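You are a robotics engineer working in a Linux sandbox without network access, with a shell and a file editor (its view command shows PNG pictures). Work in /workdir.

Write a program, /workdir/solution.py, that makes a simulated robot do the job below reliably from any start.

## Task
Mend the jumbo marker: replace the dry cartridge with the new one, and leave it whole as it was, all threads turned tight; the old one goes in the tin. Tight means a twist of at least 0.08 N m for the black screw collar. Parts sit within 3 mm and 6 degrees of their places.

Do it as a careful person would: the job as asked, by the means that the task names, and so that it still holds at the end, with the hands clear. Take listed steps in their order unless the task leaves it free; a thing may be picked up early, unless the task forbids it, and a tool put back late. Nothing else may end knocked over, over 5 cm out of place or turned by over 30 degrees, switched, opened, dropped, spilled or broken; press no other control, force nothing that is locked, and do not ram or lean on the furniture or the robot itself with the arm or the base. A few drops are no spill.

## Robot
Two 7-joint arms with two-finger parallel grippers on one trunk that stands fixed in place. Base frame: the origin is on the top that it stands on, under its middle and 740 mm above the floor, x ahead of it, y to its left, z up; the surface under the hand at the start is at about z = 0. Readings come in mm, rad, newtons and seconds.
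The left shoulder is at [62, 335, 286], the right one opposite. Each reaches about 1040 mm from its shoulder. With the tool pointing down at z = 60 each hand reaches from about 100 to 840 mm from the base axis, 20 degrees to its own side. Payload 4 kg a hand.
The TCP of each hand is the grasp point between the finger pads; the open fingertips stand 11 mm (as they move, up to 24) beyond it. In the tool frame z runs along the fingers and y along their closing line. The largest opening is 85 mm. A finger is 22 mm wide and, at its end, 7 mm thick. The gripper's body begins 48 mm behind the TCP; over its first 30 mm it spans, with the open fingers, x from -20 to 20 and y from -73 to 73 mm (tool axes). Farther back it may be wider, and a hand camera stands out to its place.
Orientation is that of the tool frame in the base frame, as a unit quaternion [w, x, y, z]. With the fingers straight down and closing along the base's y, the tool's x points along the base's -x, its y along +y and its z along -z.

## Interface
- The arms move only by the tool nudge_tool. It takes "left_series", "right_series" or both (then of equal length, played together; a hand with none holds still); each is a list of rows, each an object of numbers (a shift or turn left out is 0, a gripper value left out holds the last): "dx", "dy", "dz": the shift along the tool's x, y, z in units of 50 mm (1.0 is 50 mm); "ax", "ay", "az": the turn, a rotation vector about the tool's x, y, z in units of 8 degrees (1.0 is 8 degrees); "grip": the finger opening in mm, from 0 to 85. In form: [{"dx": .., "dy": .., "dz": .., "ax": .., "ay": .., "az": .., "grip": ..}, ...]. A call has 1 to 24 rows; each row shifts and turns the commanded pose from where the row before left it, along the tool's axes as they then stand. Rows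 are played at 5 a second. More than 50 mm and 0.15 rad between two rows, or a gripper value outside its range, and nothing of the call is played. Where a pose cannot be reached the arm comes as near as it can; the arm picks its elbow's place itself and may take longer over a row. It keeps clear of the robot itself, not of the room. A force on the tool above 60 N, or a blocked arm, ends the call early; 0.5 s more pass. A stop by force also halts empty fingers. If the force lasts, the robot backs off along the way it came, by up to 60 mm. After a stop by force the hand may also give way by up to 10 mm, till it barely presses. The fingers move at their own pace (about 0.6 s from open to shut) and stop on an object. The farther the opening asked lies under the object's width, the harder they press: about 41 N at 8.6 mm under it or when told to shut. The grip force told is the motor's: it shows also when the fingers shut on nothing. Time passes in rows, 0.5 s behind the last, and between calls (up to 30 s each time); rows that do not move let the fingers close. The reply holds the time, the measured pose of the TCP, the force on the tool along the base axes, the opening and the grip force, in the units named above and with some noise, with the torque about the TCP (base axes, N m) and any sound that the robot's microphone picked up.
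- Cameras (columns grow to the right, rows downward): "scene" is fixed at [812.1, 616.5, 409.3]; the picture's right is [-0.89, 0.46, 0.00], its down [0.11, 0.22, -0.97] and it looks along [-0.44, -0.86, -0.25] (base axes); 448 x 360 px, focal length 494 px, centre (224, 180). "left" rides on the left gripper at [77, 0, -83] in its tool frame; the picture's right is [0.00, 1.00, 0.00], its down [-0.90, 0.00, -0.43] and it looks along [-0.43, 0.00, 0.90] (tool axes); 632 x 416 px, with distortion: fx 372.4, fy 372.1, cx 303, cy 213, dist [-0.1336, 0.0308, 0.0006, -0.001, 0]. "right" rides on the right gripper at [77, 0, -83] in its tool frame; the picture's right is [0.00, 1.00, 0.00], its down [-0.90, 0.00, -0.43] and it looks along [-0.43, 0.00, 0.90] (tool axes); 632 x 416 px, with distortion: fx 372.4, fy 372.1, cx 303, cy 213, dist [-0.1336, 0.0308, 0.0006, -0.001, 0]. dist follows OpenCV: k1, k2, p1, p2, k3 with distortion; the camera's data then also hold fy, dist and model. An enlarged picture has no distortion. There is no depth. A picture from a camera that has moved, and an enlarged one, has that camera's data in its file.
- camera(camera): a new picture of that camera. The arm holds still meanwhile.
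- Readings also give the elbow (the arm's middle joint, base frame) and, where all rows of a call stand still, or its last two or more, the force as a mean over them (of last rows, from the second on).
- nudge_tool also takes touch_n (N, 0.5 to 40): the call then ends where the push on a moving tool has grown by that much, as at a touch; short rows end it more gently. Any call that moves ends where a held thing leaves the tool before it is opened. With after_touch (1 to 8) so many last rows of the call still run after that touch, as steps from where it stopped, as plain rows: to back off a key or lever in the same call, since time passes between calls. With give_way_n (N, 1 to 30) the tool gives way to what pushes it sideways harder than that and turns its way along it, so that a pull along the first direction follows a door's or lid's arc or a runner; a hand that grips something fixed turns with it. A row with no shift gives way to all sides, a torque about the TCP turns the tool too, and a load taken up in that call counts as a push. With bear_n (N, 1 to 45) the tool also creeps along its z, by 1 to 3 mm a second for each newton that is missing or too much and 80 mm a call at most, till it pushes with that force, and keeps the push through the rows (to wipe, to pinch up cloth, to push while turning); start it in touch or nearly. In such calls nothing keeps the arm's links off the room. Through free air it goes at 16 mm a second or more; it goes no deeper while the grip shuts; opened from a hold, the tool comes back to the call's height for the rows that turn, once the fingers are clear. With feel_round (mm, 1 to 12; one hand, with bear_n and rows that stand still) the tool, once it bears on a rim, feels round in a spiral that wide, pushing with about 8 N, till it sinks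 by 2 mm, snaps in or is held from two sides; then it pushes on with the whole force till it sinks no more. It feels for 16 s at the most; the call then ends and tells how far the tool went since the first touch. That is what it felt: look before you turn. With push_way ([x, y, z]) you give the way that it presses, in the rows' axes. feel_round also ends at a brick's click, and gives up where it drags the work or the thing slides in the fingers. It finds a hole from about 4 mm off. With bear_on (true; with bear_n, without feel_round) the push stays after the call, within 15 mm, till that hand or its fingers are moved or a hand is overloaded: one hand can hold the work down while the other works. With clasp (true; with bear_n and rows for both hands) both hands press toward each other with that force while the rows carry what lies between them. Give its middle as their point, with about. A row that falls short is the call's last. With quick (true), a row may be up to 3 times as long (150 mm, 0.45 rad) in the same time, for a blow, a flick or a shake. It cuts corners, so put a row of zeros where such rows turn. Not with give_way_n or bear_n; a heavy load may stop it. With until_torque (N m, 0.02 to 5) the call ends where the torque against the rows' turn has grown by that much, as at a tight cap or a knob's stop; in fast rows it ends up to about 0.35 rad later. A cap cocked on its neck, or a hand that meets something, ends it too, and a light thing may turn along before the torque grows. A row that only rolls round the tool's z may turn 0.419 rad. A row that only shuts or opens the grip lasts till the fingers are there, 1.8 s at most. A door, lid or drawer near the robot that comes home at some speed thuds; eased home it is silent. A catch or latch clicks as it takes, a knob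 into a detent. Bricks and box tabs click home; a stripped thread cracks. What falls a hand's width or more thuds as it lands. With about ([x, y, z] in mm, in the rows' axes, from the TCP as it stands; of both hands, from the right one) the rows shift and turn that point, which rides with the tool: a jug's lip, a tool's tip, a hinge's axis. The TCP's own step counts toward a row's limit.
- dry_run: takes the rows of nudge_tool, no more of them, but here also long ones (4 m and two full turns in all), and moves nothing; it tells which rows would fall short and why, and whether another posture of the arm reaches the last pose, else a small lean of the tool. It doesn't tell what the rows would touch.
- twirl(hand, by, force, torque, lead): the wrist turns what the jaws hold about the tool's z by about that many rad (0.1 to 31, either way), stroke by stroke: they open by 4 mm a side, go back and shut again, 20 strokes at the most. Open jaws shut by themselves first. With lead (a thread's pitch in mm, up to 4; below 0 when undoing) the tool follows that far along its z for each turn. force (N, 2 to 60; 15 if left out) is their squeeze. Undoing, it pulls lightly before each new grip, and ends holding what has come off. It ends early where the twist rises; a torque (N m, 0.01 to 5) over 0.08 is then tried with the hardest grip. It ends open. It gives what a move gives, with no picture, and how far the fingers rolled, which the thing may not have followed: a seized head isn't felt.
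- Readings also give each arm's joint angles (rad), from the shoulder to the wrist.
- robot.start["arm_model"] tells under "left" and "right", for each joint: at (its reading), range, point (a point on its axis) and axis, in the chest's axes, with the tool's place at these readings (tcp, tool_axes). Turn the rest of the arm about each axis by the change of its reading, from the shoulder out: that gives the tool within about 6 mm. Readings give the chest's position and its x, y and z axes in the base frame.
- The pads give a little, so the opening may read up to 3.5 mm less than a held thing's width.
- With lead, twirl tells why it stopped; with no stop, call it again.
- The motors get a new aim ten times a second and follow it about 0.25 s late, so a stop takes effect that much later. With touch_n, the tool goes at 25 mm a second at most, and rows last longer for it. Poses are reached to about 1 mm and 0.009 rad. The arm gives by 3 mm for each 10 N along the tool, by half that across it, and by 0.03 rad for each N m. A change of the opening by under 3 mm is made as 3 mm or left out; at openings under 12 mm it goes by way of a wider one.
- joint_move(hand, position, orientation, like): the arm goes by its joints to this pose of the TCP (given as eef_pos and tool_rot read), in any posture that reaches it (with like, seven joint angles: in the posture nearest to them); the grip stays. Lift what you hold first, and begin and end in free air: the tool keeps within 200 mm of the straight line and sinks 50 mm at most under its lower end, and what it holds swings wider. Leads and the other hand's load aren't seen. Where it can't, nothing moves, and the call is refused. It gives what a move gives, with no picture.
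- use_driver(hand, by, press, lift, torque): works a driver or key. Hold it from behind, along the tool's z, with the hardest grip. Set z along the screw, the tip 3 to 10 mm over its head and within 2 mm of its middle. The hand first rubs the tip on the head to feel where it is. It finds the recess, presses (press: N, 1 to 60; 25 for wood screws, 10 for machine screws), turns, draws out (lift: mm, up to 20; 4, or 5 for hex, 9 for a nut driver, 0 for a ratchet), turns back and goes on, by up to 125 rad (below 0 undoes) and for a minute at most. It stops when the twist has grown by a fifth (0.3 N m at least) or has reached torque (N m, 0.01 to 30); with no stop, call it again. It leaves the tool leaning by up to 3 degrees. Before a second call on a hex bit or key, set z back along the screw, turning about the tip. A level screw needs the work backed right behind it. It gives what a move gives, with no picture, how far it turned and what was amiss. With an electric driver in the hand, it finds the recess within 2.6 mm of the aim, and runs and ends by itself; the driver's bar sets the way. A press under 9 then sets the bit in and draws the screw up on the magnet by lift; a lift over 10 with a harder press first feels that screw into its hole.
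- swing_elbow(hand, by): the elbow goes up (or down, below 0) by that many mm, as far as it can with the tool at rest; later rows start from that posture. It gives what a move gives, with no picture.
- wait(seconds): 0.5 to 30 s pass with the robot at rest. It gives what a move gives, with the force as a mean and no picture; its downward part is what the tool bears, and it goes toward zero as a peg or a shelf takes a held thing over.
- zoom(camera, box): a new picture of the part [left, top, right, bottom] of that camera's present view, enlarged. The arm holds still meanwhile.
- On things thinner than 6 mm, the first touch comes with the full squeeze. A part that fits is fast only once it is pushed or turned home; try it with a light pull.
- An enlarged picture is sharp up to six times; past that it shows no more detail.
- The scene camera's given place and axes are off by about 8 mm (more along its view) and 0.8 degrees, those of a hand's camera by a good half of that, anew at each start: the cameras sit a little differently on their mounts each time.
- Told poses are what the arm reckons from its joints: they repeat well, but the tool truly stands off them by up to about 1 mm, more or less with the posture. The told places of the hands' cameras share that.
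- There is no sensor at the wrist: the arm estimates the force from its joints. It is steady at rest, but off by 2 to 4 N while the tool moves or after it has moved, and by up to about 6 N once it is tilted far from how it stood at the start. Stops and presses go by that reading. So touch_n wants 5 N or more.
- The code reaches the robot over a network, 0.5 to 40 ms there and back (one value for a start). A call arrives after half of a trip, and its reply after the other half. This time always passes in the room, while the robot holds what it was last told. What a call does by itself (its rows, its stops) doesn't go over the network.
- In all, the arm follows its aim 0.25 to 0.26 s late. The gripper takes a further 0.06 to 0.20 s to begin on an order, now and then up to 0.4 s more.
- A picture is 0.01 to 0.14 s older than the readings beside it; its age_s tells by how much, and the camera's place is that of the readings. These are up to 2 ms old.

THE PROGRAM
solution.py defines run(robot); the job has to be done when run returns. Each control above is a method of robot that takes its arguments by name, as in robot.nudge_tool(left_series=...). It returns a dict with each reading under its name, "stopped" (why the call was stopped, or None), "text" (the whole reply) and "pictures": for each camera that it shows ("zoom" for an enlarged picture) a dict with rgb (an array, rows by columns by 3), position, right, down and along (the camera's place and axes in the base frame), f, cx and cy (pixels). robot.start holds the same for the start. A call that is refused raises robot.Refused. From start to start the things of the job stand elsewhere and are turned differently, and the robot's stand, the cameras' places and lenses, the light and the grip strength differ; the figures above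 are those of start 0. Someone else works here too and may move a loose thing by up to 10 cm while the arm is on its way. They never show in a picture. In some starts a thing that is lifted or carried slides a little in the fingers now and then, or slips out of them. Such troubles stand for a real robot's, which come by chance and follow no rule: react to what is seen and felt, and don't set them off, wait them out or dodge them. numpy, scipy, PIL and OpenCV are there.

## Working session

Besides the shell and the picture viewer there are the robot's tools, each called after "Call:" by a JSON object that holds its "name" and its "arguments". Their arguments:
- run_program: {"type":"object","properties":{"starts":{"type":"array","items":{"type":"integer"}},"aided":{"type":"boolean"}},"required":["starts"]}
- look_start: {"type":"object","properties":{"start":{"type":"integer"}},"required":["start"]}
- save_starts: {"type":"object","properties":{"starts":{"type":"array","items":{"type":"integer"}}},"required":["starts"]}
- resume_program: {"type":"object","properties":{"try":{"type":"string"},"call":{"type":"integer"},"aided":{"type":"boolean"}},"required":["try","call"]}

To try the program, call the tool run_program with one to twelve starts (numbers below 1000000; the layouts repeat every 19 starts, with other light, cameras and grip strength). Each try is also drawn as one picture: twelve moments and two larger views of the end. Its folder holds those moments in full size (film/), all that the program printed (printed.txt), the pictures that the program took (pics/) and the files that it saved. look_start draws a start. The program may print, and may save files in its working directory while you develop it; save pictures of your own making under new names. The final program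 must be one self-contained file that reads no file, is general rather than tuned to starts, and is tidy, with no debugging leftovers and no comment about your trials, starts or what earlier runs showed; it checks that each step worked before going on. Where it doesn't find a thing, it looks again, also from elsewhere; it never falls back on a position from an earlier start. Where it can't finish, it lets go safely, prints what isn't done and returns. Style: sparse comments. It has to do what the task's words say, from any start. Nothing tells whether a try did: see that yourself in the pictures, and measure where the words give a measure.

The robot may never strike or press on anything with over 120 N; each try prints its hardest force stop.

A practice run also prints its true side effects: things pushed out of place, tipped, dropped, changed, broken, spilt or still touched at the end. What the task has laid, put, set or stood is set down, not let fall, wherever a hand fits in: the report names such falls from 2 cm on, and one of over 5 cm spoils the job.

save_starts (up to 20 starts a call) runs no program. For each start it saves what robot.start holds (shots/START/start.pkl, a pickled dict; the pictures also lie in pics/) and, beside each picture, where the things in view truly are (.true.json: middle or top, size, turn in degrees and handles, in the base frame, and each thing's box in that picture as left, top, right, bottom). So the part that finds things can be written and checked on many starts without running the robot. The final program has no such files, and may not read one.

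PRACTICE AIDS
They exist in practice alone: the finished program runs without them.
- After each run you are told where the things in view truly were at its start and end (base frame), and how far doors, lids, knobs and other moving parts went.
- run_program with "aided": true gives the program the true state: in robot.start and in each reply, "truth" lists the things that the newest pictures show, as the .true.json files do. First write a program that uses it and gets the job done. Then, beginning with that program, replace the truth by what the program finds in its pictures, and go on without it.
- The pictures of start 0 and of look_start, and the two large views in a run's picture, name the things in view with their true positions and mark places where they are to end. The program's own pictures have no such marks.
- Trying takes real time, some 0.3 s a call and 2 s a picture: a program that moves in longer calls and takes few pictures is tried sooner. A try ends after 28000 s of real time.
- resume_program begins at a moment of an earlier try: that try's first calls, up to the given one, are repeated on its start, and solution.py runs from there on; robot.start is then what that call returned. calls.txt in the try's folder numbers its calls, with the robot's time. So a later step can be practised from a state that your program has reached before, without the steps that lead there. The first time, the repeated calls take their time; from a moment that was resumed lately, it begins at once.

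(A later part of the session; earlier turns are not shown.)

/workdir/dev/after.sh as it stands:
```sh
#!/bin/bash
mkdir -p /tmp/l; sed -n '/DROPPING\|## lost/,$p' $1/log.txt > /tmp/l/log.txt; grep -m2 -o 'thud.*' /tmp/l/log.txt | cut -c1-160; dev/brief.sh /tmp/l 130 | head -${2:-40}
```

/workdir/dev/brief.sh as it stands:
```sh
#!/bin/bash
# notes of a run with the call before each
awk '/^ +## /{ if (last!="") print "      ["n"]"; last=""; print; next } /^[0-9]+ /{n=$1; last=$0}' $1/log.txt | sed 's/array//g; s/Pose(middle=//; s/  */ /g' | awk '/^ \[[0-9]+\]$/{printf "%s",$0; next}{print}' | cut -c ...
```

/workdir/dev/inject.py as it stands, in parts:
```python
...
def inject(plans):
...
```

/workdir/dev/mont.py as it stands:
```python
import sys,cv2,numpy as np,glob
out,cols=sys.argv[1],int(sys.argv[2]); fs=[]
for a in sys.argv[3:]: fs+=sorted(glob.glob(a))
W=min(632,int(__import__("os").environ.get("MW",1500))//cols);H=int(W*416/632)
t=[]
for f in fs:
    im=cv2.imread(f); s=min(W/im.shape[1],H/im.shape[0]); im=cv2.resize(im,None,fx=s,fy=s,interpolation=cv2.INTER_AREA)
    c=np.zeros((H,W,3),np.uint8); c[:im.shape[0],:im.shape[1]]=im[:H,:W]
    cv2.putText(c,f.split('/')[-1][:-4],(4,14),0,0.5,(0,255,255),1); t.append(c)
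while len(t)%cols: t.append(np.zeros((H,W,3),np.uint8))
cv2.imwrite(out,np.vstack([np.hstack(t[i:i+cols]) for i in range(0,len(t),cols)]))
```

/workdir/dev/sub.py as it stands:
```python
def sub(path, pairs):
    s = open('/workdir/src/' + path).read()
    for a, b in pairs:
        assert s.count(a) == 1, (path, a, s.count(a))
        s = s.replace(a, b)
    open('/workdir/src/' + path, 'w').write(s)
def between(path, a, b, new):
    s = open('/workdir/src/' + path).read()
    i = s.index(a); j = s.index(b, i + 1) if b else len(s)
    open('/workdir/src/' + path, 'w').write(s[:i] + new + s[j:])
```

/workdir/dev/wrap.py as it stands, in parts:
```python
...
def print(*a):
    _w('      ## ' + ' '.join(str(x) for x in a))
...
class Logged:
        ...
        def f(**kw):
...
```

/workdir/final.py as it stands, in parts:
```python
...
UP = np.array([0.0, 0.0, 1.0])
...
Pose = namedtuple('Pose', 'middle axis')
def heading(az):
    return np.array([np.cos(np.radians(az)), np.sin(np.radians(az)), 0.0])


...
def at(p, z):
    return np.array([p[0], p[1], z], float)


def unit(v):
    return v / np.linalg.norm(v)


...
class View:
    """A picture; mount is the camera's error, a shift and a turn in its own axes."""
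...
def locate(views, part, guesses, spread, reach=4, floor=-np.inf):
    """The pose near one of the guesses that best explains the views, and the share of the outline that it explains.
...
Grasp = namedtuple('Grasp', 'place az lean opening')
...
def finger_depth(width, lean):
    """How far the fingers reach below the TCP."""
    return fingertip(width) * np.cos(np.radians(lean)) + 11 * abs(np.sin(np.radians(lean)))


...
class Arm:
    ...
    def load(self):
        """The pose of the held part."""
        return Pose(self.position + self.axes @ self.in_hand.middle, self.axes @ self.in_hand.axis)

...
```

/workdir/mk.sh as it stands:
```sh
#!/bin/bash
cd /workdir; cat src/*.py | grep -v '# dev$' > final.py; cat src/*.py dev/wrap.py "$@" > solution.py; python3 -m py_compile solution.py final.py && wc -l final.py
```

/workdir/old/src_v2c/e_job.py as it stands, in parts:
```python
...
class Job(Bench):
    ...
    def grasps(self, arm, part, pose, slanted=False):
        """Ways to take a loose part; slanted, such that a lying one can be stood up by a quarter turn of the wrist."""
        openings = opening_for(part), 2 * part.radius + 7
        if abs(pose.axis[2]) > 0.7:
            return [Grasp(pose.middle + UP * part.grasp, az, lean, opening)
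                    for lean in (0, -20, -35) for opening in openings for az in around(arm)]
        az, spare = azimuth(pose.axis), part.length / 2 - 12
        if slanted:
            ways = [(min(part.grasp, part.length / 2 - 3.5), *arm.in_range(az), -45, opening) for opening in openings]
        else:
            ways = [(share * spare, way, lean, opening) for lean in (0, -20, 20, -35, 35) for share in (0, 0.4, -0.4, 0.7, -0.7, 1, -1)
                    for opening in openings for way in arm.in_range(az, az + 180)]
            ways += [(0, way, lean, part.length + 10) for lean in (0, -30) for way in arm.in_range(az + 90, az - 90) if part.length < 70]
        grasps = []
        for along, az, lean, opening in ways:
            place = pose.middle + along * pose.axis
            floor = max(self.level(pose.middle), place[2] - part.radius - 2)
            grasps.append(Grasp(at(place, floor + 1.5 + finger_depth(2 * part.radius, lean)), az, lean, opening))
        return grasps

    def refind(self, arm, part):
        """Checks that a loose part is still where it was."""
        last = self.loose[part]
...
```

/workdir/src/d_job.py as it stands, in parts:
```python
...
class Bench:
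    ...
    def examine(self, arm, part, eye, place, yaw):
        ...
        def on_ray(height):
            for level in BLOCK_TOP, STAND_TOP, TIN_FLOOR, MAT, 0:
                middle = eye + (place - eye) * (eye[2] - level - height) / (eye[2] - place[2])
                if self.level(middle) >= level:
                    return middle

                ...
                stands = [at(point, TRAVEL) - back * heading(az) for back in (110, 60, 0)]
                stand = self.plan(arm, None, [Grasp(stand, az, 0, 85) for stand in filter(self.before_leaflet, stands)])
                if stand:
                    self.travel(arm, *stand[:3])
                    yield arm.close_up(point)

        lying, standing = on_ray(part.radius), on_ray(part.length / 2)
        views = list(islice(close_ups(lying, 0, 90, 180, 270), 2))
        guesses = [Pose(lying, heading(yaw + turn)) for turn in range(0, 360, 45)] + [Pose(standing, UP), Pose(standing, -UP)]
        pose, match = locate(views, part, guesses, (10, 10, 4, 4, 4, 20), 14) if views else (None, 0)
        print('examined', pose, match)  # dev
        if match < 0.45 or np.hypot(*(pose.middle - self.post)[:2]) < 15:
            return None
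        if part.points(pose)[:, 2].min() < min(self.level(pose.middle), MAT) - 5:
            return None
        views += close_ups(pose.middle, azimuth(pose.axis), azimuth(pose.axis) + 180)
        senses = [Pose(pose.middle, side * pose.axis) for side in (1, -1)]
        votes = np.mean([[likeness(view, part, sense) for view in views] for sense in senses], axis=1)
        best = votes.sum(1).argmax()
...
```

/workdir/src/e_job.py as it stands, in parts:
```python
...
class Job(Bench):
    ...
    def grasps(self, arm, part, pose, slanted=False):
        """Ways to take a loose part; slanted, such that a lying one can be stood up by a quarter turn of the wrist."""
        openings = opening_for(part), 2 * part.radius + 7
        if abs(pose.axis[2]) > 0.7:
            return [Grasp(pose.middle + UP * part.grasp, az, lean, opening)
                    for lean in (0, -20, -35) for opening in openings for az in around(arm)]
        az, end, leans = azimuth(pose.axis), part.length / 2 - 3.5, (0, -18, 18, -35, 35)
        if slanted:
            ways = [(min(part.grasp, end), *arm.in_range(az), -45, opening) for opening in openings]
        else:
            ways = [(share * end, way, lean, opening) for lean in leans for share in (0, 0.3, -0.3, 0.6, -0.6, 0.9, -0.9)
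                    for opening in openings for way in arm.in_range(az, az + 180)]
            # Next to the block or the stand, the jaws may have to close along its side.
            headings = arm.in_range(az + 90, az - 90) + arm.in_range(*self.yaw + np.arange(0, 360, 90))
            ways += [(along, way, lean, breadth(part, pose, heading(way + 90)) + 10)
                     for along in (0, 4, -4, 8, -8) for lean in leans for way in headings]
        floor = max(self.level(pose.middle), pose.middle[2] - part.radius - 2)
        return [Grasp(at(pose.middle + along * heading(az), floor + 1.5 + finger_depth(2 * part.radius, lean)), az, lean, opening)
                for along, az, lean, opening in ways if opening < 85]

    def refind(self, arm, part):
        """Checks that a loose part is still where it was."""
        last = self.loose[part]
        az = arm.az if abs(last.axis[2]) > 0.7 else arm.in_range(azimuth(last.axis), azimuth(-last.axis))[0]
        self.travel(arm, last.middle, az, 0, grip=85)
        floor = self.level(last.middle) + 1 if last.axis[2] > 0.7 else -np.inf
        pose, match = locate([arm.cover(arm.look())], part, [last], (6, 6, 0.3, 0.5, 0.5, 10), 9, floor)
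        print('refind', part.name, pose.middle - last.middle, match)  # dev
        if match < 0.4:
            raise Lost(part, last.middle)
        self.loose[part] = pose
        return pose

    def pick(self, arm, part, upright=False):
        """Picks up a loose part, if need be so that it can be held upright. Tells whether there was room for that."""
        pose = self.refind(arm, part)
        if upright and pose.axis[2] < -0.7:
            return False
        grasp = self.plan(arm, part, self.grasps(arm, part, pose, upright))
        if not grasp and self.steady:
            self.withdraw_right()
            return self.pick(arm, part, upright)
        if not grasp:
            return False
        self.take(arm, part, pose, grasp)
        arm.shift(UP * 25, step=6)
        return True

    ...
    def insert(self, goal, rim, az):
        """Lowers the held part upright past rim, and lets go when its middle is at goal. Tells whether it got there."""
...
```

```bash
cd /workdir && for d in runs/040_*; do echo == $d; grep -h '## lost\|Stopped\|Traceback' $d/log.txt | cut -c1-150; done; echo; echo START1; sed -n '/DROPPING/,$p' runs/040_start1/log.txt | grep -o '^[0-9]* [a-z]* [lr]\|CAP([^)]*)\|## .*' | grep -B1 'CAP\|##' | grep -v '^--' | head -30 | cut -c1-120; echo START3; dev/after.sh runs/040_start3 70
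```

```text
== runs/040_start0
      ## lost cap [499.2  77.8 209.7]
      ## lost cap [379.85 239.75  25.09]
== runs/040_start1
      ## lost cap [430.3   0.9 210.6]
      ## Stopped: the cap is lost. Not done: fit the cap.
== runs/040_start11
      ## lost new cartridge [431.8  48.6 245.2]
== runs/040_start13
      ## lost dry cartridge [ 463.  -214.5  220.6]
== runs/040_start17
      ## lost collar [374.3  48.4 209.8]
      ## lost collar [508.63 252.12  25.16]
      ## lost collar [626.37 107.83  30.53]
== runs/040_start2
      ## lost collar [604.9 139.4 209.6]
      ## lost collar [613.97 221.29  25.06]
== runs/040_start3
      ## lost nib [477.3 167.4 210.1]
      ## lost collar [426.7  -4.  210.7]
      ## Stopped: the collar is lost. Not done: fit the collar, fit the cap.
== runs/040_start36
      ## lost nib [376.2  47.7 209.7]
== runs/040_start5
      ## lost nib [474.9 221.  210. ]
      ## lost nib [370.87 140.83  15.18]
== runs/040_start6
      ## lost nib [429.6  50.4 209.8]
      ## lost nib [368.75 140.97  16.7 ]
      ## lost nib [563.56 270.64  14.06]
== runs/040_start7
      ## lost nib [481.2  -1.8 209.5]
      ## lost nib [431.16 239.65  18.39]
== runs/040_start8
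      ## lost new cartridge [432.1  -0.3 243.8]

START1
## DROPPING cap
374 nud l
CAP(771,119,-698,154,170)
## lost cap [430.3   0.9 210.6]
375 nud l
CAP(1083,1075,-709,127,151)
376 dry l
CAP(1083,1075,-711,128,151)
377 nud l
CAP(1087,1080,-722,125,180)
379 cam r
## sight cap [ 0.09  0.06 14.21] 0.1646090534979424
383 cam r
## sight cap [ 0.08  0.24 14.14] 0.2074688796680498
395 cam l
## spotted cap 0.3127545 [433.3   1.4  24.2] 88
399 cam l
## spotted cap 0.4785818 [255.8 128.9  24.2] 88
## spotted cap 0.3164055 [ 443.3 -168.6   24.2] 124
403 cam l
## spotted cap 0.30095217 [ 442.79 -166.52   24.2 ] 96
407 cam l
## spotted cap 0.33915707 [433.08 -11.52  24.2 ] 4
411 cam l
## spotted cap 0.34092563 [432.49  13.48  24.2 ] 176
415 cam l
## spotted cap 0.19857311 [757.94 253.27  24.2 ] 112
420 cam l
## spotted cap 0.48250654 [252.94 131.14  24.2 ] 88
## spotted cap 0.41409254 [242.94 171.14  24.2 ] 116
START3
 ## lost nib [477.3 167.4 210.1]
 [132] ## spotted nib 0.86611426 [441.3 110.4 15. ] 28
 [142] ## examined ([441.7 , 109.81, 15.15]), axis=([-0.88, -0.48, -0.02])) 0.967948717948718
 [152] ## votes [0.95 0. 0.63 0. ] ([441.56, 109.94, 14.8 ]), axis=([-0.88, -0.48, -0.01])) 0.9276315789473685
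 [156] ## board [0.13 0.2 0. ] [0.78 0.82]
 [169] ## sight dry cartridge [-0.3 -0.26 -0.19] 0.75177304964539
 [178] ## reseat -0.8000000000000114 0.5000000000000142
 [184] ## sight dry cartridge [-0.84 -0.06 26.96] 0.8663101604278075
 [193] ## reseat 4.200000000000017 0.5
 [198] ## inspect dry cartridge [-0.14 0.29 -0.95] [-0.19 0.11] 0.6574585635359116
 [202] ## inspect dry cartridge [-0.01 -0.03 0.03] [-0.2 0.17] 0.65
 [210] ## tin 0.66882414 [ 459.08 -210.4 36. ] 92
 [212] ## tin 0.61395067 [ 460.08 -209.4 36. ] 92
 [221] ## tin 0.84442836 [ 461.08 -210.9 36. ] 92
 [223] ## in tin ([ 458.28, -208.77, 22.9 ]), axis=([-0.37, 0.93, 0.01])) 0.940677966101695
 [227] ## board [-0.38 -0.08 -0.01] [0.8 0.82]
 [241] ## refind new cartridge [-0.97 0.23 0.01] 0.8783783783783784
 [253] ## inspect new cartridge [-0.16 -0.02 0.11] [-0.67 0.03] 0.7486338797814208
 [257] ## inspect new cartridge [ 0.45 0.4 -0.46] [-0.42 -0.01] 0.8156028368794326
 [267] ## sight new cartridge [-0.55 -0.58 32.55] 0.8917525773195877
 [276] ## sight new cartridge [-0.18 -1.39 -0.02] 0.8098591549295775
 [280] ## refind nib [-0.45 -0.07 0. ] 1.0
 [293] ## inspect nib [ 0.05 0.17 -0.75] [-0.17 -0.68] 0.6823529411764706
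 [297] ## inspect nib [-0.98 -0.71 -0. ] [-0.53 -1.48] 0.6625766871165644
 [307] ## sight nib [-0.4 -2.3 0.37] 0.865546218487395
 [310] ## refind collar [ 1.12 -0.32 -0.03] 0.9454545454545454
 [321] ## DROPPING collar
 [322] ## lost collar [426.7 -4. 210.7]
 [327] ## sight collar [-0.5 -3.17 -4.42] 0.18770226537216828
 [331] ## sight collar [-1.57 -3. 33.98] 0.22073578595317725
 [343] ## spotted collar 0.6275527 [487.2 51.5 25.3] 160
 [353] ## examined ([478.18, 54.42, 42.47]), axis=([0.82, 0.57, 0.02])) 0.35873015873015873
 ## spotted collar 0.30892935 [504.7 81.5 25.3] 148
 [358] ## spotted collar 0.82887596 [474.7 51.5 25.3] 44
 [368] ## examined ([477.5 , 54.51, 41.56]), axis=([0.83, 0.54, 0.1 ])) 0.3924050632911392
 ## spotted collar 0.3049861 [499.7 79. 25.3] 96
 [373] ## spotted collar 0.71952045 [484.92 49.9 25.3 ] 156
 [383] ## examined ([471.55, 53.64, 32.28]), axis=([-0.08, 0.34, -0.94])) 0.35390946502057613
 ## spotted collar 0.31941876 [504.92 82.4 25.3 ] 140
 [388] ## spotted collar 0.75268483 [485.47 37.4 25.3 ] 156
 [398] ## examined ([473.56, 49.31, 30.08]), axis=([ 0.11, 0.01, -0.99])) 0.2196078431372549
 ## spotted collar 0.34052384 [432.97 -15.1 25.3 ] 8
 [403] ## spotted collar 0.37944135 [ 434.37 -287.6 25.3 ] 32
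 [407] ## spotted collar 0.23772588 [502.69 79.51 25.3 ] 48
 [412] ## spotted collar 0.74466103 [495.19 42.7 25.3 ] 168
 [422] ## examined ([497.23, 42.09, 29.12]), axis=([-0.26, 0.96, -0.1 ])) 0.16911764705882354
 ## spotted collar 0.33992562 [440.19 -7.3 25.3 ] 56
 [427] ## spotted collar 0.44800687 [ 434.64 -287.3 25.3 ] 24
 [443] ## examined ([ 426.03, -278.94, 31.63]), axis=([ 1. , 0.01, -0.02])) 0.460431654676259
 [452] ## votes [ 0.25 0. 0.22 -0.11] ([ 425.27, -278.5 , 32.22]), axis=([ 1. , -0.02, -0.06])) 0.2737226277372263
 ## spotted collar 0.36082402 [ 439.64 -172.3 25.3 ] 108
 [457] ## spotted collar 0.82966554 [472.42 54.9 25.3 ] 44
 [467] ## examined ([474.34, 53.31, 39.56]), axis=([-0.72, -0.68, 0.16])) 0.35962145110410093
 ## spotted collar 0.31860137 [419.92 -0.1 25.3 ] 96
 [472] ## spotted collar 0.79606444 [472.97 37.4 25.3 ] 56
 [482] ## examined ([474.07, 44.28, 34.24]), axis=([ 0.68, -0.73, -0. ])) 0.23964497041420119
 ## spotted collar 0.3497666 [497.97 77.4 25.3 ] 68
 [487] ## spotted collar 0.3400691 [421.87 12.4 25.3 ] 24
 [491] ## spotted collar 0.79180866 [462.69 47.01 25.3 ] 44
 [502] ## examined ([460.61, 53.44, 22.5 ]), axis=([-0.79, -0.62, -0.01])) 0.29739776951672864
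 ## spotted collar 0.34372148 [500.19 79.51 25.3 ] 4
 [508] ## spotted collar 0.30063546 [427.69 -9.8 25.3 ] 92
 [513] ## spotted collar 0.5173992 [194.64 -44.8 25.3 ] 76
 ## spotted collar 0.42172125 [ 432.14 -287.3 25.3 ] 32
 [533] ## examined ([ 432.73, -273.44, 39.07]), axis=([ 1. , -0.03, -0.05])) 0.37857142857142856
 ## spotted collar 0.2969983 [194.64 -34.8 25.3 ] 4
 ## Stopped: the collar is lost. Not done: fit the collar, fit the cap.
```

View /workdir/runs/040_start3/film.png

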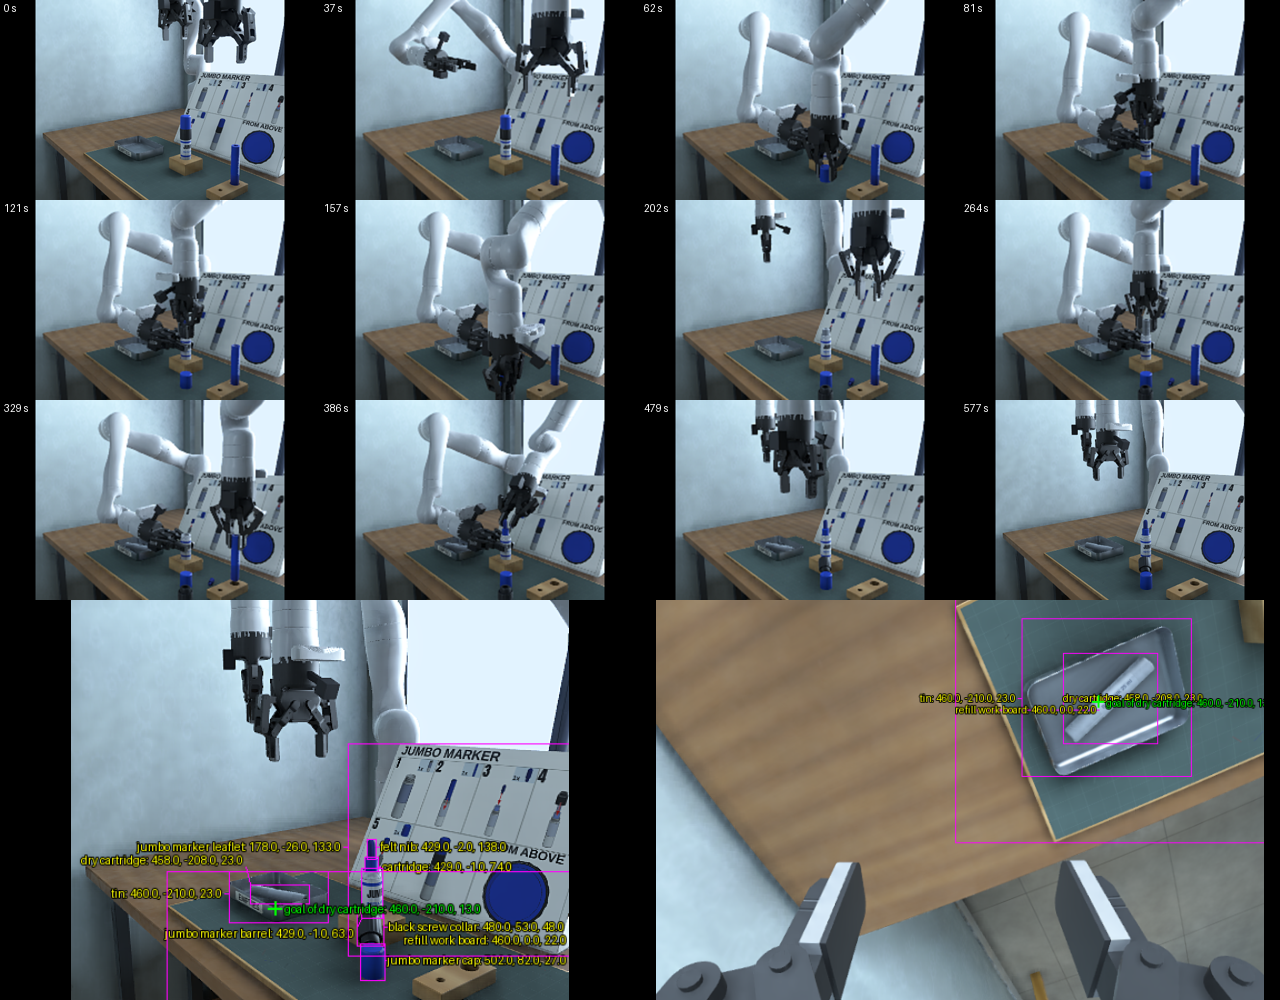

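```bash
cd /workdir && grep -n 'survey' runs/040_start3/log.txt; sed -n '/^343 /,/^368 /p' runs/040_start3/log.txt | grep -v dry | cut -c1-120; grep -o 'COL([^)]*)' runs/040_start3/log.txt | tail -2; ls runs/040_start3/pics | grep zoom.png | tr '\n' ' '; cat runs/040_start3/pics/$(ls runs/040_start3/pics | grep zoom.json | tail -1); python3 dev/mont.py v/m.png 3 $(ls runs/040_start3/pics/*zoom.png | sed -n '5,10p')
```

```text
24:      ## survey [ -0.14   2.7    2.08   0.1    0.3   -0.05 429.42  -0.52  -0.16  -0.15   0.05   0.1   -0.52   0.14  -0.27] [0.99 0.99 0.68 0.86 0.9 ]
343 cam l
      ## spotted collar 0.6275527 [487.2  51.5  25.3] 160
346 nud l t435 [488.5,-57.9,209.7] az-269.8 ln-0.2 F[0.8,0.4,-1.3] Tz0.02 w85.2 g0 oz329.9 J[0.6,0.7,-0.3,1.1,0.2,1.3,0.
347 cam l
348 zoo l
351 nud l t438 [597.9,52.7,208.7] az-179.7 ln0.3 F[0.5,0.8,-0.5] Tz0.04 w85.2 g0 oz329.9 J[0.5,0.8,0.1,1.0,-0.1,1.4,-0.4
352 cam l
353 zoo l
      ## examined Pose(middle=array([478.18,  54.42,  42.47]), axis=array([0.82, 0.57, 0.02])) 0.35873015873015873
      ## spotted collar 0.30892935 [504.7  81.5  25.3] 148
355 nud l t439 [598.3,53.1,268.5] az-179.9 ln0.2 F[0.0,1.2,-1.8] Tz0.02 w85.2 g0 oz329.9 J[0.5,0.8,0.1,0.8,-0.0,1.5,-0.4
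357 nud l t441 [427.1,-3.4,269.5] az-179.9 ln0.2 F[0.3,-0.1,-0.7] Tz0.14 w85.2 g0 oz329.8 J[0.7,0.5,0.0,1.4,-0.0,1.3,-0.
358 cam l
      ## spotted collar 0.82887596 [474.7  51.5  25.3] 44
361 nud l t443 [585.6,52.9,208.3] az-179.9 ln0.5 F[0.3,0.3,0.0] Tz0.04 w85.2 g0 oz330.0 J[0.5,0.8,0.0,1.0,-0.0,1.3,-0.5]
362 cam l
363 zoo l
366 nud l t446 [476.0,-57.4,209.5] az-269.7 ln-0.3 F[0.2,0.9,-0.5] Tz0.03 w85.2 g0 oz329.9 J[0.6,0.7,-0.3,1.2,0.2,1.3,0.
367 cam l
368 zoo l
COL(556,139,205,-150,0)
COL(480,53,48,74,117)
160_zoom.png 165_zoom.png 171_zoom.png 176_zoom.png 384_zoom.png 389_zoom.png 399_zoom.png 404_zoom.png 415_zoom.png 420_zoom.png 430_zoom.png 435_zoom.png 455_zoom.png 460_zoom.png 481_zoom.png 491_zoom.png 501_zoom.png 506_zoom.png 516_zoom.png 521_zoom.png 537_zoom.png 542_zoom.png 567_zoom.png 574_zoom.png {"position": [431.4, -97.9, 294.0], "right": [1.0, 0.0028, -0.0013], "down": [0.0032, -0.9017, 0.4325], "along": [0.0, -0.4325, -0.9017], "f": 900.2, "cx": 320.5, "cy": 54.1, "age_s": 0.028}
```

View /workdir/v/m.png

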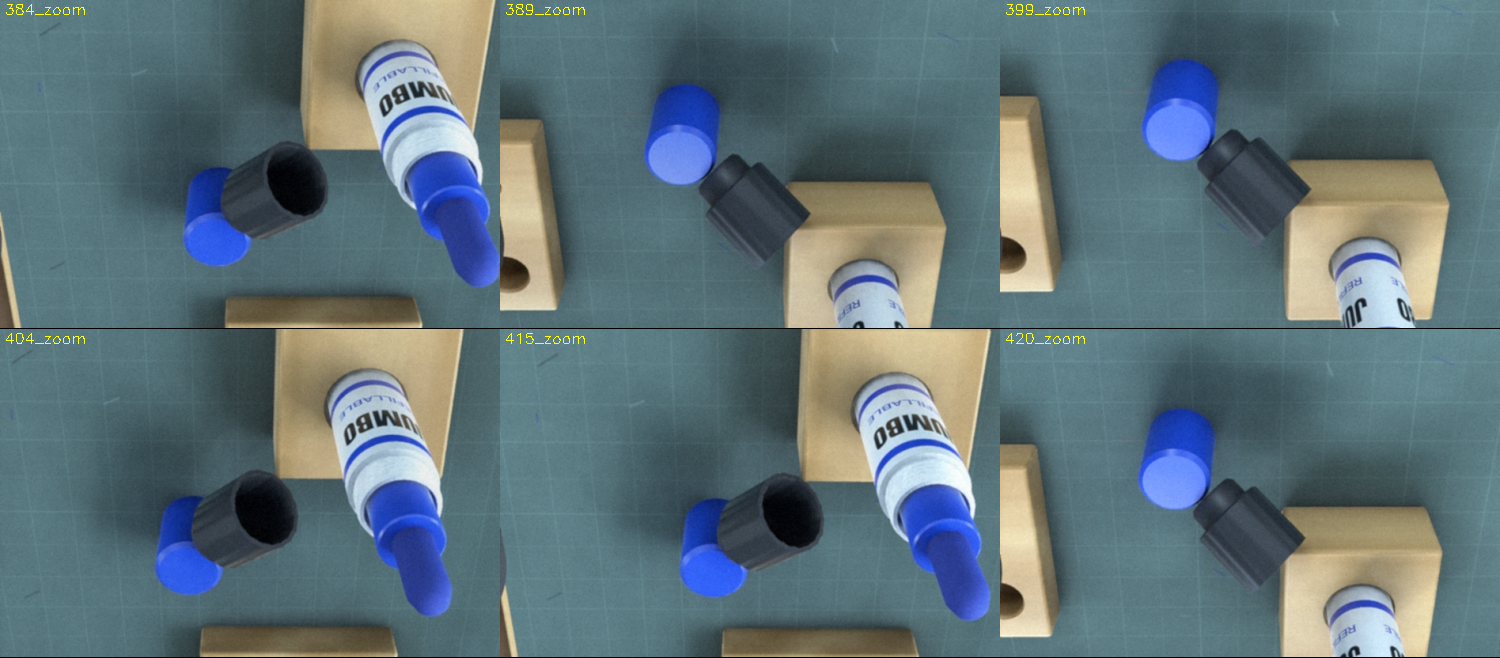

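```bash
cd /workdir && cat > dev/lean.py <<'E'
import sys, importlib.util, numpy as np, json, time
from PIL import Image
spec = importlib.util.spec_from_file_location('f', '/workdir/final.py'); f = importlib.util.module_from_spec(spec); spec.loader.exec_module(f)
np.set_printoptions(precision=2, suppress=True, linewidth=200)
mount = np.array([-0.14, 2.7, 2.08, 0.1, 0.3, -0.05])
def V(n):
    p = json.load(open(f'runs/040_start3/pics/{n}_zoom.json')); p['rgb'] = np.array(Image.open(f'runs/040_start3/pics/{n}_zoom.png').convert('RGB')); return f.View(p, mount)
for pair, place, yaw in ((384, 389), (487.2, 51.5), 160), ((399, 404), (474.7, 51.5), 44), ((415, 420), (484.9, 49.9), 156), ((430,435),(485.5,37.4),156):
    views = [V(n) for n in pair]
    for name, spread, tilts, dz in ('wide', (10, 10, 12, 20, 20, 20), (0,), 12), ('tilts', (10, 10, 10, 10, 10, 20), (-30, 30), 12):
        t = time.time()
        gs = [f.Pose(f.at(place, 25.3 + dz), f.heading(yaw + turn) * np.cos(np.radians(tl)) + f.UP * np.sin(np.radians(tl))) for turn in range(0, 360, 45) for tl in tilts]
        pose, m = f.locate(views, f.COLLAR, gs, spread, 14)
        print(pair, name, pose.middle, pose.axis, round(m, 2), round(time.time() - t, 1))
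E
python3 dev/lean.py
```

```text
(384, 389) wide [480.11  52.2   48.18] [ 0.5  0.7 -0.5] 0.72 0.3
(384, 389) tilts [480.16  52.24  48.11] [ 0.52  0.7  -0.49] 0.79 0.7
(399, 404) wide [479.73  52.29  47.58] [ 0.53  0.7  -0.48] 0.83 0.3
(399, 404) tilts [479.63  52.37  47.45] [ 0.52  0.7  -0.49] 0.82 0.7
(415, 420) wide [480.11  52.85  47.53] [ 0.55  0.7  -0.46] 0.76 0.3
(415, 420) tilts [479.9   52.59  47.7 ] [ 0.53  0.7  -0.48] 0.83 0.7
(430, 435) wide [476.83  50.9   40.2 ] [-0.38 -0.91 -0.15] 0.21 0.3
(430, 435) tilts [474.91  45.7   40.67] [ 0.5  -0.72 -0.49] 0.36 0.6
```

```bash
cd /workdir && python3 - <<'E'
import sys; sys.path.insert(0,'dev')
from sub import *
between('d_job.py', "        guesses = [Pose(lying, heading(yaw + turn)) for turn", "        print('examined'", '''        if not views:
            return None
        ways = [heading(yaw + turn) for turn in range(0, 360, 45)]
        level = [Pose(lying, way) for way in ways] + [Pose(standing, UP), Pose(standing, -UP)]
        pose, match = locate(views, part, level, (10, 10, 4, 4, 4, 20), 14)
        if match < 0.6:
            leaning = [Pose(on_ray(part.radius + 12), unit(way + slope * UP)) for way in ways for slope in (-0.5, 0, 0.5)]
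            other = locate(views, part, leaning, (10, 10, 10, 10, 10, 20), 14)
            if other[1] > max(match + 0.1, 0.55):
                pose, match = other
''')
between('e_job.py', "        floor = max(self.level(pose.middle), pose.middle[2] - part.radius - 2)\n", "    def refind(", '''        grasps = []
        for along, az, lean, opening in ways:
            shift = along * heading(az)
            underside = pose.middle[2] + shift @ pose.axis * pose.axis[2] - part.radius
            height = max(self.level(pose.middle), underside - 2) + 1.5 + finger_depth(2 * part.radius, lean)
            grasps.append(Grasp(at(pose.middle + shift, height), az, lean, opening))
        return [grasp for grasp in grasps if grasp.opening < 85]

''')
sub('e_job.py', [("        if upright and pose.axis[2] < -0.7:\n", "        if upright and pose.axis[2] < 0.7 and abs(pose.axis[2]) > 0.25:\n")])
E
cat > dev/q1.py <<'E'
inject(lambda key: {3: [('collar', 2, .9)], 14: [('cap', 2, .2)], 15: [('collar', 2, .7)], 16: [('cap', 1, .6)], 19: [('nib', 1, .0)], 20: [('nib', 1, .7)], 21: [('nib', 2, .4)], 22: [('new', 1, .0)], 23: [('new', 1, .45)], 26: [('collar', 1, .05)], 27: [('dry', 1, .1)], 55: [('new', 1, .9)]}.get(key, []))
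E
./mk.sh dev/inject.py dev/q1.py
```

```text
1285 final.py
```

Call:
{"name": "run_program", "arguments": {"starts": [3,14,15,16,19,20,21,22,23,26,27,55], "aided": true}}

```text
start 3: the program ran to its end; ended at 698 s after 623 calls; force stops 0; side effects: none; picture: runs/041_start3/film.png
truly, at the start (base frame, mm): cartridge middle [424.0, 170.0, 69.0], turned 90.0 degrees; black screw collar middle [430.0, 0.0, 122.0], turned 90.0 degrees; jumbo marker cap middle [430.0, 0.0, 150.0], turned 90.0 degrees; tin top [460.0, -210.0, 13.0], turned 90.0 degrees; jumbo marker barrel middle [430.0, 0.0, 63.0], turned 90.0 degrees; refill work board middle [460.0, 0.0, 22.0], turned 90.0 degrees; jumbo marker leaflet middle [178.0, -26.0, 133.0], turned 93.0 degrees; tin middle [460.0, -210.0, 23.0], turned 90.0 degrees
truly, at the end (base frame, mm): cartridge middle [430.0, -1.0, 74.0], turned 90.0 degrees; felt nib middle [430.0, -2.0, 138.0], turned 179.0 degrees; black screw collar middle [489.0, 122.0, 26.0], turned 166.0 degrees; jumbo marker cap middle [537.0, 5.0, 27.0], turned 92.0 degrees; dry cartridge middle [459.0, -208.0, 23.0], turned 22.0 degrees; tin top [460.0, -210.0, 13.0], turned 90.0 degrees; tin middle [460.0, -210.0, 23.0], turned 90.0 degrees; jumbo marker barrel middle [430.0, -1.0, 63.0], turned 90.0 degrees; refill work board middle [460.0, 0.0, 22.0], turned 90.0 degrees; jumbo marker leaflet middle [178.0, -26.0, 133.0], turned 93.0 degrees

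start 14: the program ran to its end; ended at 794 s after 692 calls; force stops 0; side effects: none; picture: runs/041_start14/film.png
truly, at the start (base frame, mm): cartridge middle [424.0, 170.0, 69.0], turned 90.0 degrees; black screw collar middle [430.0, 0.0, 122.0], turned 90.0 degrees; jumbo marker cap middle [430.0, 0.0, 150.0], turned 90.0 degrees; tin top [460.0, -210.0, 13.0], turned 90.0 degrees; jumbo marker barrel middle [430.0, 0.0, 63.0], turned 90.0 degrees; jumbo marker leaflet middle [179.0, 12.0, 133.0], turned 90.0 degrees; refill work board middle [460.0, 0.0, 22.0], turned 90.0 degrees; tin middle [460.0, -210.0, 23.0], turned 90.0 degrees
truly, at the end (base frame, mm): black screw collar middle [430.0, -1.0, 122.0], turned -151.0 degrees; jumbo marker cap middle [430.0, -1.0, 150.0], turned 30.0 degrees; dry cartridge middle [460.0, -208.0, 23.0], turned 22.0 degrees; tin top [460.0, -210.0, 13.0], turned 90.0 degrees; jumbo marker barrel middle [430.0, -1.0, 63.0], turned 88.0 degrees; tin middle [460.0, -210.0, 23.0], turned 90.0 degrees; refill work board middle [460.0, 0.0, 22.0], turned 90.0 degrees; jumbo marker leaflet middle [179.0, 12.0, 133.0], turned 90.0 degrees

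start 15: the program ran to its end; ended at 825 s after 655 calls; force stops 0; side effects: none; picture: runs/041_start15/film.png
truly, at the start (base frame, mm): cartridge middle [424.0, 170.0, 69.0], turned 90.0 degrees; black screw collar middle [430.0, 0.0, 122.0], turned 90.0 degrees; jumbo marker cap middle [430.0, 0.0, 150.0], turned 90.0 degrees; tin top [460.0, -210.0, 13.0], turned 90.0 degrees; tin middle [460.0, -210.0, 23.0], turned 90.0 degrees; jumbo marker barrel middle [430.0, 0.0, 63.0], turned 90.0 degrees; refill work board middle [460.0, 0.0, 22.0], turned 90.0 degrees; jumbo marker leaflet middle [177.0, 16.0, 133.0], turned 93.0 degrees
truly, at the end (base frame, mm): black screw collar middle [430.0, -1.0, 122.0], turned 149.0 degrees; jumbo marker cap middle [430.0, -1.0, 150.0], turned 90.0 degrees; dry cartridge middle [461.0, -210.0, 23.0], turned 22.0 degrees; tin top [460.0, -210.0, 13.0], turned 90.0 degrees; jumbo marker barrel middle [430.0, -1.0, 63.0], turned 90.0 degrees; tin middle [460.0, -210.0, 23.0], turned 90.0 degrees; refill work board middle [460.0, 0.0, 22.0], turned 90.0 degrees; jumbo marker leaflet middle [177.0, 16.0, 133.0], turned 93.0 degrees

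start 16: the program ran to its end; ended at 652 s after 499 calls; force stops 0; side effects: none; picture: runs/041_start16/film.png
truly, at the start (base frame, mm): cartridge middle [424.0, 170.0, 69.0], turned 90.0 degrees; black screw collar middle [430.0, 0.0, 122.0], turned 90.0 degrees; jumbo marker cap middle [430.0, 0.0, 150.0], turned 90.0 degrees; tin top [460.0, -210.0, 13.0], turned 90.0 degrees; jumbo marker barrel middle [430.0, 0.0, 63.0], turned 90.0 degrees; refill work board middle [460.0, 0.0, 22.0], turned 90.0 degrees; jumbo marker leaflet middle [175.0, -2.0, 133.0], turned 88.0 degrees; tin middle [460.0, -210.0, 23.0], turned 90.0 degrees
truly, at the end (base frame, mm): black screw collar middle [429.0, -1.0, 122.0], turned -3.0 degrees; jumbo marker cap middle [429.0, -1.0, 150.0], turned 119.0 degrees; dry cartridge middle [460.0, -208.0, 23.0], turned 22.0 degrees; tin top [459.0, -210.0, 13.0], turned 90.0 degrees; jumbo marker barrel middle [429.0, -1.0, 63.0], turned 88.0 degrees; tin middle [459.0, -210.0, 23.0], turned 90.0 degrees; refill work board middle [459.0, 0.0, 22.0], turned 90.0 degrees; jumbo marker leaflet middle [175.0, -2.0, 133.0], turned 88.0 degrees

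start 19: the program ran to its end; ended at 242 s after 191 calls; force stops 0; side effects: jumbo nib on the floor; picture: runs/041_start19/film.png
truly, at the start (base frame, mm): cartridge middle [424.0, 170.0, 69.0], turned 90.0 degrees; black screw collar middle [430.0, 0.0, 122.0], turned 90.0 degrees; jumbo marker cap middle [430.0, 0.0, 150.0], turned 90.0 degrees; tin top [460.0, -210.0, 13.0], turned 90.0 degrees; jumbo marker barrel middle [430.0, 0.0, 63.0], turned 90.0 degrees; tin middle [460.0, -210.0, 23.0], turned 90.0 degrees; jumbo marker leaflet middle [184.0, -44.0, 133.0], turned 92.0 degrees; refill work board middle [460.0, 0.0, 22.0], turned 90.0 degrees
truly, at the end (base frame, mm): cartridge middle [424.0, 170.0, 69.0], turned 90.0 degrees; black screw collar middle [556.0, 139.0, 30.0], turned -150.0 degrees; jumbo marker cap middle [501.0, 81.0, 27.0], turned 90.0 degrees; dry cartridge middle [430.0, 0.0, 74.0], turned 90.0 degrees; tin top [460.0, -210.0, 13.0], turned 90.0 degrees; jumbo marker barrel middle [430.0, 0.0, 63.0], turned 90.0 degrees; jumbo marker leaflet middle [184.0, -44.0, 133.0], turned 92.0 degrees; tin middle [460.0, -210.0, 23.0], turned 90.0 degrees; refill work board middle [460.0, 0.0, 22.0], turned 90.0 degrees

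start 20: the program ran to its end; ended at 764 s after 605 calls; force stops 0; side effects: none; picture: runs/041_start20/film.png
truly, at the start (base frame, mm): cartridge middle [424.0, 170.0, 69.0], turned 90.0 degrees; black screw collar middle [430.0, 0.0, 122.0], turned 90.0 degrees; jumbo marker cap middle [430.0, 0.0, 150.0], turned 90.0 degrees; tin top [460.0, -210.0, 13.0], turned 90.0 degrees; tin middle [460.0, -210.0, 23.0], turned 90.0 degrees; jumbo marker barrel middle [430.0, 0.0, 63.0], turned 90.0 degrees; jumbo marker leaflet middle [184.0, 8.0, 133.0], turned 92.0 degrees; refill work board middle [460.0, 0.0, 22.0], turned 90.0 degrees
truly, at the end (base frame, mm): felt nib middle [431.0, -1.0, 138.0], turned 28.0 degrees; black screw collar middle [430.0, -1.0, 122.0], turned -153.0 degrees; jumbo marker cap middle [430.0, -1.0, 150.0], turned 39.0 degrees; dry cartridge middle [460.0, -210.0, 23.0], turned 22.0 degrees; tin top [460.0, -210.0, 13.0], turned 90.0 degrees; jumbo marker barrel middle [430.0, -1.0, 63.0], turned 88.0 degrees; tin middle [460.0, -210.0, 23.0], turned 90.0 degrees; refill work board middle [460.0, -1.0, 22.0], turned 90.0 degrees; jumbo marker leaflet middle [184.0, 8.0, 133.0], turned 92.0 degrees

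start 21: the program ran to its end; ended at 610 s after 467 calls; force stops 0; side effects: none; picture: runs/041_start21/film.png
truly, at the start (base frame, mm): cartridge middle [474.0, 170.0, 69.0], turned 90.0 degrees; black screw collar middle [480.0, 0.0, 122.0], turned 90.0 degrees; jumbo marker cap middle [480.0, 0.0, 150.0], turned 90.0 degrees; tin top [510.0, -210.0, 13.0], turned 90.0 degrees; tin middle [510.0, -210.0, 23.0], turned 90.0 degrees; jumbo marker leaflet middle [231.0, -30.0, 133.0], turned 88.0 degrees; jumbo marker barrel middle [480.0, 0.0, 63.0], turned 90.0 degrees; refill work board middle [510.0, 0.0, 22.0], turned 90.0 degrees
truly, at the end (base frame, mm): felt nib middle [481.0, -1.0, 138.0], turned 4.0 degrees; black screw collar middle [481.0, -1.0, 122.0], turned -153.0 degrees; jumbo marker cap middle [481.0, -1.0, 150.0], turned 90.0 degrees; dry cartridge middle [508.0, -213.0, 23.0], turned 22.0 degrees; tin top [511.0, -210.0, 13.0], turned 90.0 degrees; jumbo marker barrel middle [481.0, -1.0, 63.0], turned 88.0 degrees; tin middle [511.0, -210.0, 23.0], turned 90.0 degrees; refill work board middle [511.0, 0.0, 22.0], turned 90.0 degrees; jumbo marker leaflet middle [231.0, -30.0, 133.0], turned 88.0 degrees

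start 22: the program ran to its end; ended at 698 s after 556 calls; force stops 0; side effects: none; picture: runs/041_start22/film.png
truly, at the start (base frame, mm): cartridge middle [424.0, 170.0, 69.0], turned 90.0 degrees; black screw collar middle [430.0, 0.0, 122.0], turned 90.0 degrees; jumbo marker cap middle [430.0, 0.0, 150.0], turned 90.0 degrees; tin top [460.0, -210.0, 13.0], turned 90.0 degrees; jumbo marker barrel middle [430.0, 0.0, 63.0], turned 90.0 degrees; jumbo marker leaflet middle [178.0, -26.0, 133.0], turned 93.0 degrees; refill work board middle [460.0, 0.0, 22.0], turned 90.0 degrees; tin middle [460.0, -210.0, 23.0], turned 90.0 degrees
truly, at the end (base frame, mm): cartridge middle [431.0, -1.0, 74.0], turned 3.0 degrees; felt nib middle [431.0, -1.0, 138.0], turned 91.0 degrees; black screw collar middle [431.0, 0.0, 122.0], turned -153.0 degrees; jumbo marker cap middle [431.0, 0.0, 150.0], turned 90.0 degrees; dry cartridge middle [461.0, -213.0, 23.0], turned 22.0 degrees; tin top [460.0, -210.0, 13.0], turned 90.0 degrees; jumbo marker barrel middle [431.0, 0.0, 63.0], turned 88.0 degrees; tin middle [460.0, -210.0, 23.0], turned 90.0 degrees; refill work board middle [461.0, 0.0, 22.0], turned 90.0 degrees; jumbo marker leaflet middle [178.0, -26.0, 133.0], turned 93.0 degrees

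start 23: the program ran to its end; ended at 577 s after 448 calls; force stops 0; side effects: none; picture: runs/041_start23/film.png
truly, at the start (base frame, mm): cartridge middle [424.0, 170.0, 69.0], turned 90.0 degrees; black screw collar middle [430.0, 0.0, 122.0], turned 90.0 degrees; jumbo marker cap middle [430.0, 0.0, 150.0], turned 90.0 degrees; tin top [460.0, -210.0, 13.0], turned 90.0 degrees; jumbo marker barrel middle [430.0, 0.0, 63.0], turned 90.0 degrees; tin middle [460.0, -210.0, 23.0], turned 90.0 degrees; jumbo marker leaflet middle [175.0, -43.0, 133.0], turned 87.0 degrees; refill work board middle [460.0, 0.0, 22.0], turned 90.0 degrees
truly, at the end (base frame, mm): cartridge middle [430.0, -1.0, 74.0], turned 104.0 degrees; felt nib middle [430.0, -1.0, 138.0], turned 87.0 degrees; black screw collar middle [430.0, -1.0, 122.0], turned -153.0 degrees; jumbo marker cap middle [430.0, -1.0, 150.0], turned 90.0 degrees; dry cartridge middle [462.0, -209.0, 23.0], turned 18.0 degrees; tin top [460.0, -210.0, 13.0], turned 90.0 degrees; jumbo marker barrel middle [430.0, -1.0, 63.0], turned 88.0 degrees; tin middle [460.0, -210.0, 23.0], turned 90.0 degrees; refill work board middle [460.0, 0.0, 22.0], turned 90.0 degrees; jumbo marker leaflet middle [175.0, -43.0, 133.0], turned 87.0 degrees

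start 26: the program ran to its end; ended at 294 s after 224 calls; force stops 0; side effects: jumbo nib on the floor; picture: runs/041_start26/film.png
truly, at the start (base frame, mm): cartridge middle [474.0, 170.0, 69.0], turned 90.0 degrees; black screw collar middle [480.0, 0.0, 122.0], turned 90.0 degrees; jumbo marker cap middle [480.0, 0.0, 150.0], turned 90.0 degrees; tin top [510.0, -210.0, 13.0], turned 90.0 degrees; tin middle [510.0, -210.0, 23.0], turned 90.0 degrees; jumbo marker barrel middle [480.0, 0.0, 63.0], turned 90.0 degrees; jumbo marker leaflet middle [229.0, -17.0, 133.0], turned 88.0 degrees; refill work board middle [510.0, 0.0, 22.0], turned 90.0 degrees
truly, at the end (base frame, mm): cartridge middle [474.0, 170.0, 69.0], turned 90.0 degrees; black screw collar middle [623.0, 10.0, 26.0], turned -99.0 degrees; jumbo marker cap middle [550.0, 79.0, 27.0], turned 90.0 degrees; dry cartridge middle [479.0, 0.0, 74.0], turned 90.0 degrees; tin top [510.0, -210.0, 13.0], turned 90.0 degrees; jumbo marker barrel middle [479.0, 0.0, 63.0], turned 90.0 degrees; jumbo marker leaflet middle [229.0, -17.0, 133.0], turned 88.0 degrees; tin middle [510.0, -210.0, 23.0], turned 90.0 degrees; refill work board middle [510.0, 0.0, 22.0], turned 90.0 degrees

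start 27: the program ran to its end; ended at 600 s after 430 calls; force stops 0; side effects: none; picture: runs/041_start27/film.png
truly, at the start (base frame, mm): cartridge middle [424.0, 170.0, 69.0], turned 90.0 degrees; black screw collar middle [430.0, 0.0, 122.0], turned 90.0 degrees; jumbo marker cap middle [430.0, 0.0, 150.0], turned 90.0 degrees; tin top [460.0, -210.0, 13.0], turned 90.0 degrees; jumbo marker leaflet middle [174.0, -28.0, 133.0], turned 88.0 degrees; jumbo marker barrel middle [430.0, 0.0, 63.0], turned 90.0 degrees; tin middle [460.0, -210.0, 23.0], turned 90.0 degrees; refill work board middle [460.0, 0.0, 22.0], turned 90.0 degrees
truly, at the end (base frame, mm): black screw collar middle [430.0, -1.0, 122.0], turned -152.0 degrees; jumbo marker cap middle [430.0, -1.0, 150.0], turned 90.0 degrees; dry cartridge middle [460.0, -210.0, 23.0], turned -2.0 degrees; tin top [460.0, -211.0, 13.0], turned 90.0 degrees; jumbo marker barrel middle [430.0, -1.0, 63.0], turned 87.0 degrees; tin middle [460.0, -211.0, 23.0], turned 90.0 degrees; refill work board middle [460.0, -1.0, 22.0], turned 90.0 degrees; jumbo marker leaflet middle [174.0, -28.0, 133.0], turned 88.0 degrees

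start 55: the program ran to its end; ended at 862 s after 698 calls; force stops 0; side effects: none; picture: runs/041_start55/film.png
truly, at the start (base frame, mm): cartridge middle [491.0, 174.0, 69.0], turned 45.0 degrees; black screw collar middle [375.0, 49.0, 122.0], turned 45.0 degrees; jumbo marker cap middle [375.0, 49.0, 150.0], turned 45.0 degrees; tin top [247.0, -120.0, 13.0], turned 45.0 degrees; jumbo marker leaflet middle [273.0, 299.0, 133.0], turned 42.0 degrees; jumbo marker barrel middle [375.0, 49.0, 63.0], turned 45.0 degrees; refill work board middle [396.0, 28.0, 22.0], turned 45.0 degrees
truly, at the end (base frame, mm): cartridge middle [375.0, 48.0, 74.0], turned 126.0 degrees; felt nib middle [375.0, 49.0, 138.0], turned -3.0 degrees; black screw collar middle [375.0, 49.0, 122.0], turned 139.0 degrees; jumbo marker cap middle [375.0, 49.0, 150.0], turned 46.0 degrees; dry cartridge middle [243.0, -120.0, 23.0], turned -26.0 degrees; tin top [248.0, -121.0, 13.0], turned 45.0 degrees; jumbo marker barrel middle [375.0, 49.0, 63.0], turned 27.0 degrees; refill work board middle [396.0, 28.0, 22.0], turned 45.0 degrees; tin middle [248.0, -121.0, 23.0], turned 45.0 degrees; jumbo marker leaflet middle [273.0, 299.0, 133.0], turned 42.0 degrees
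```

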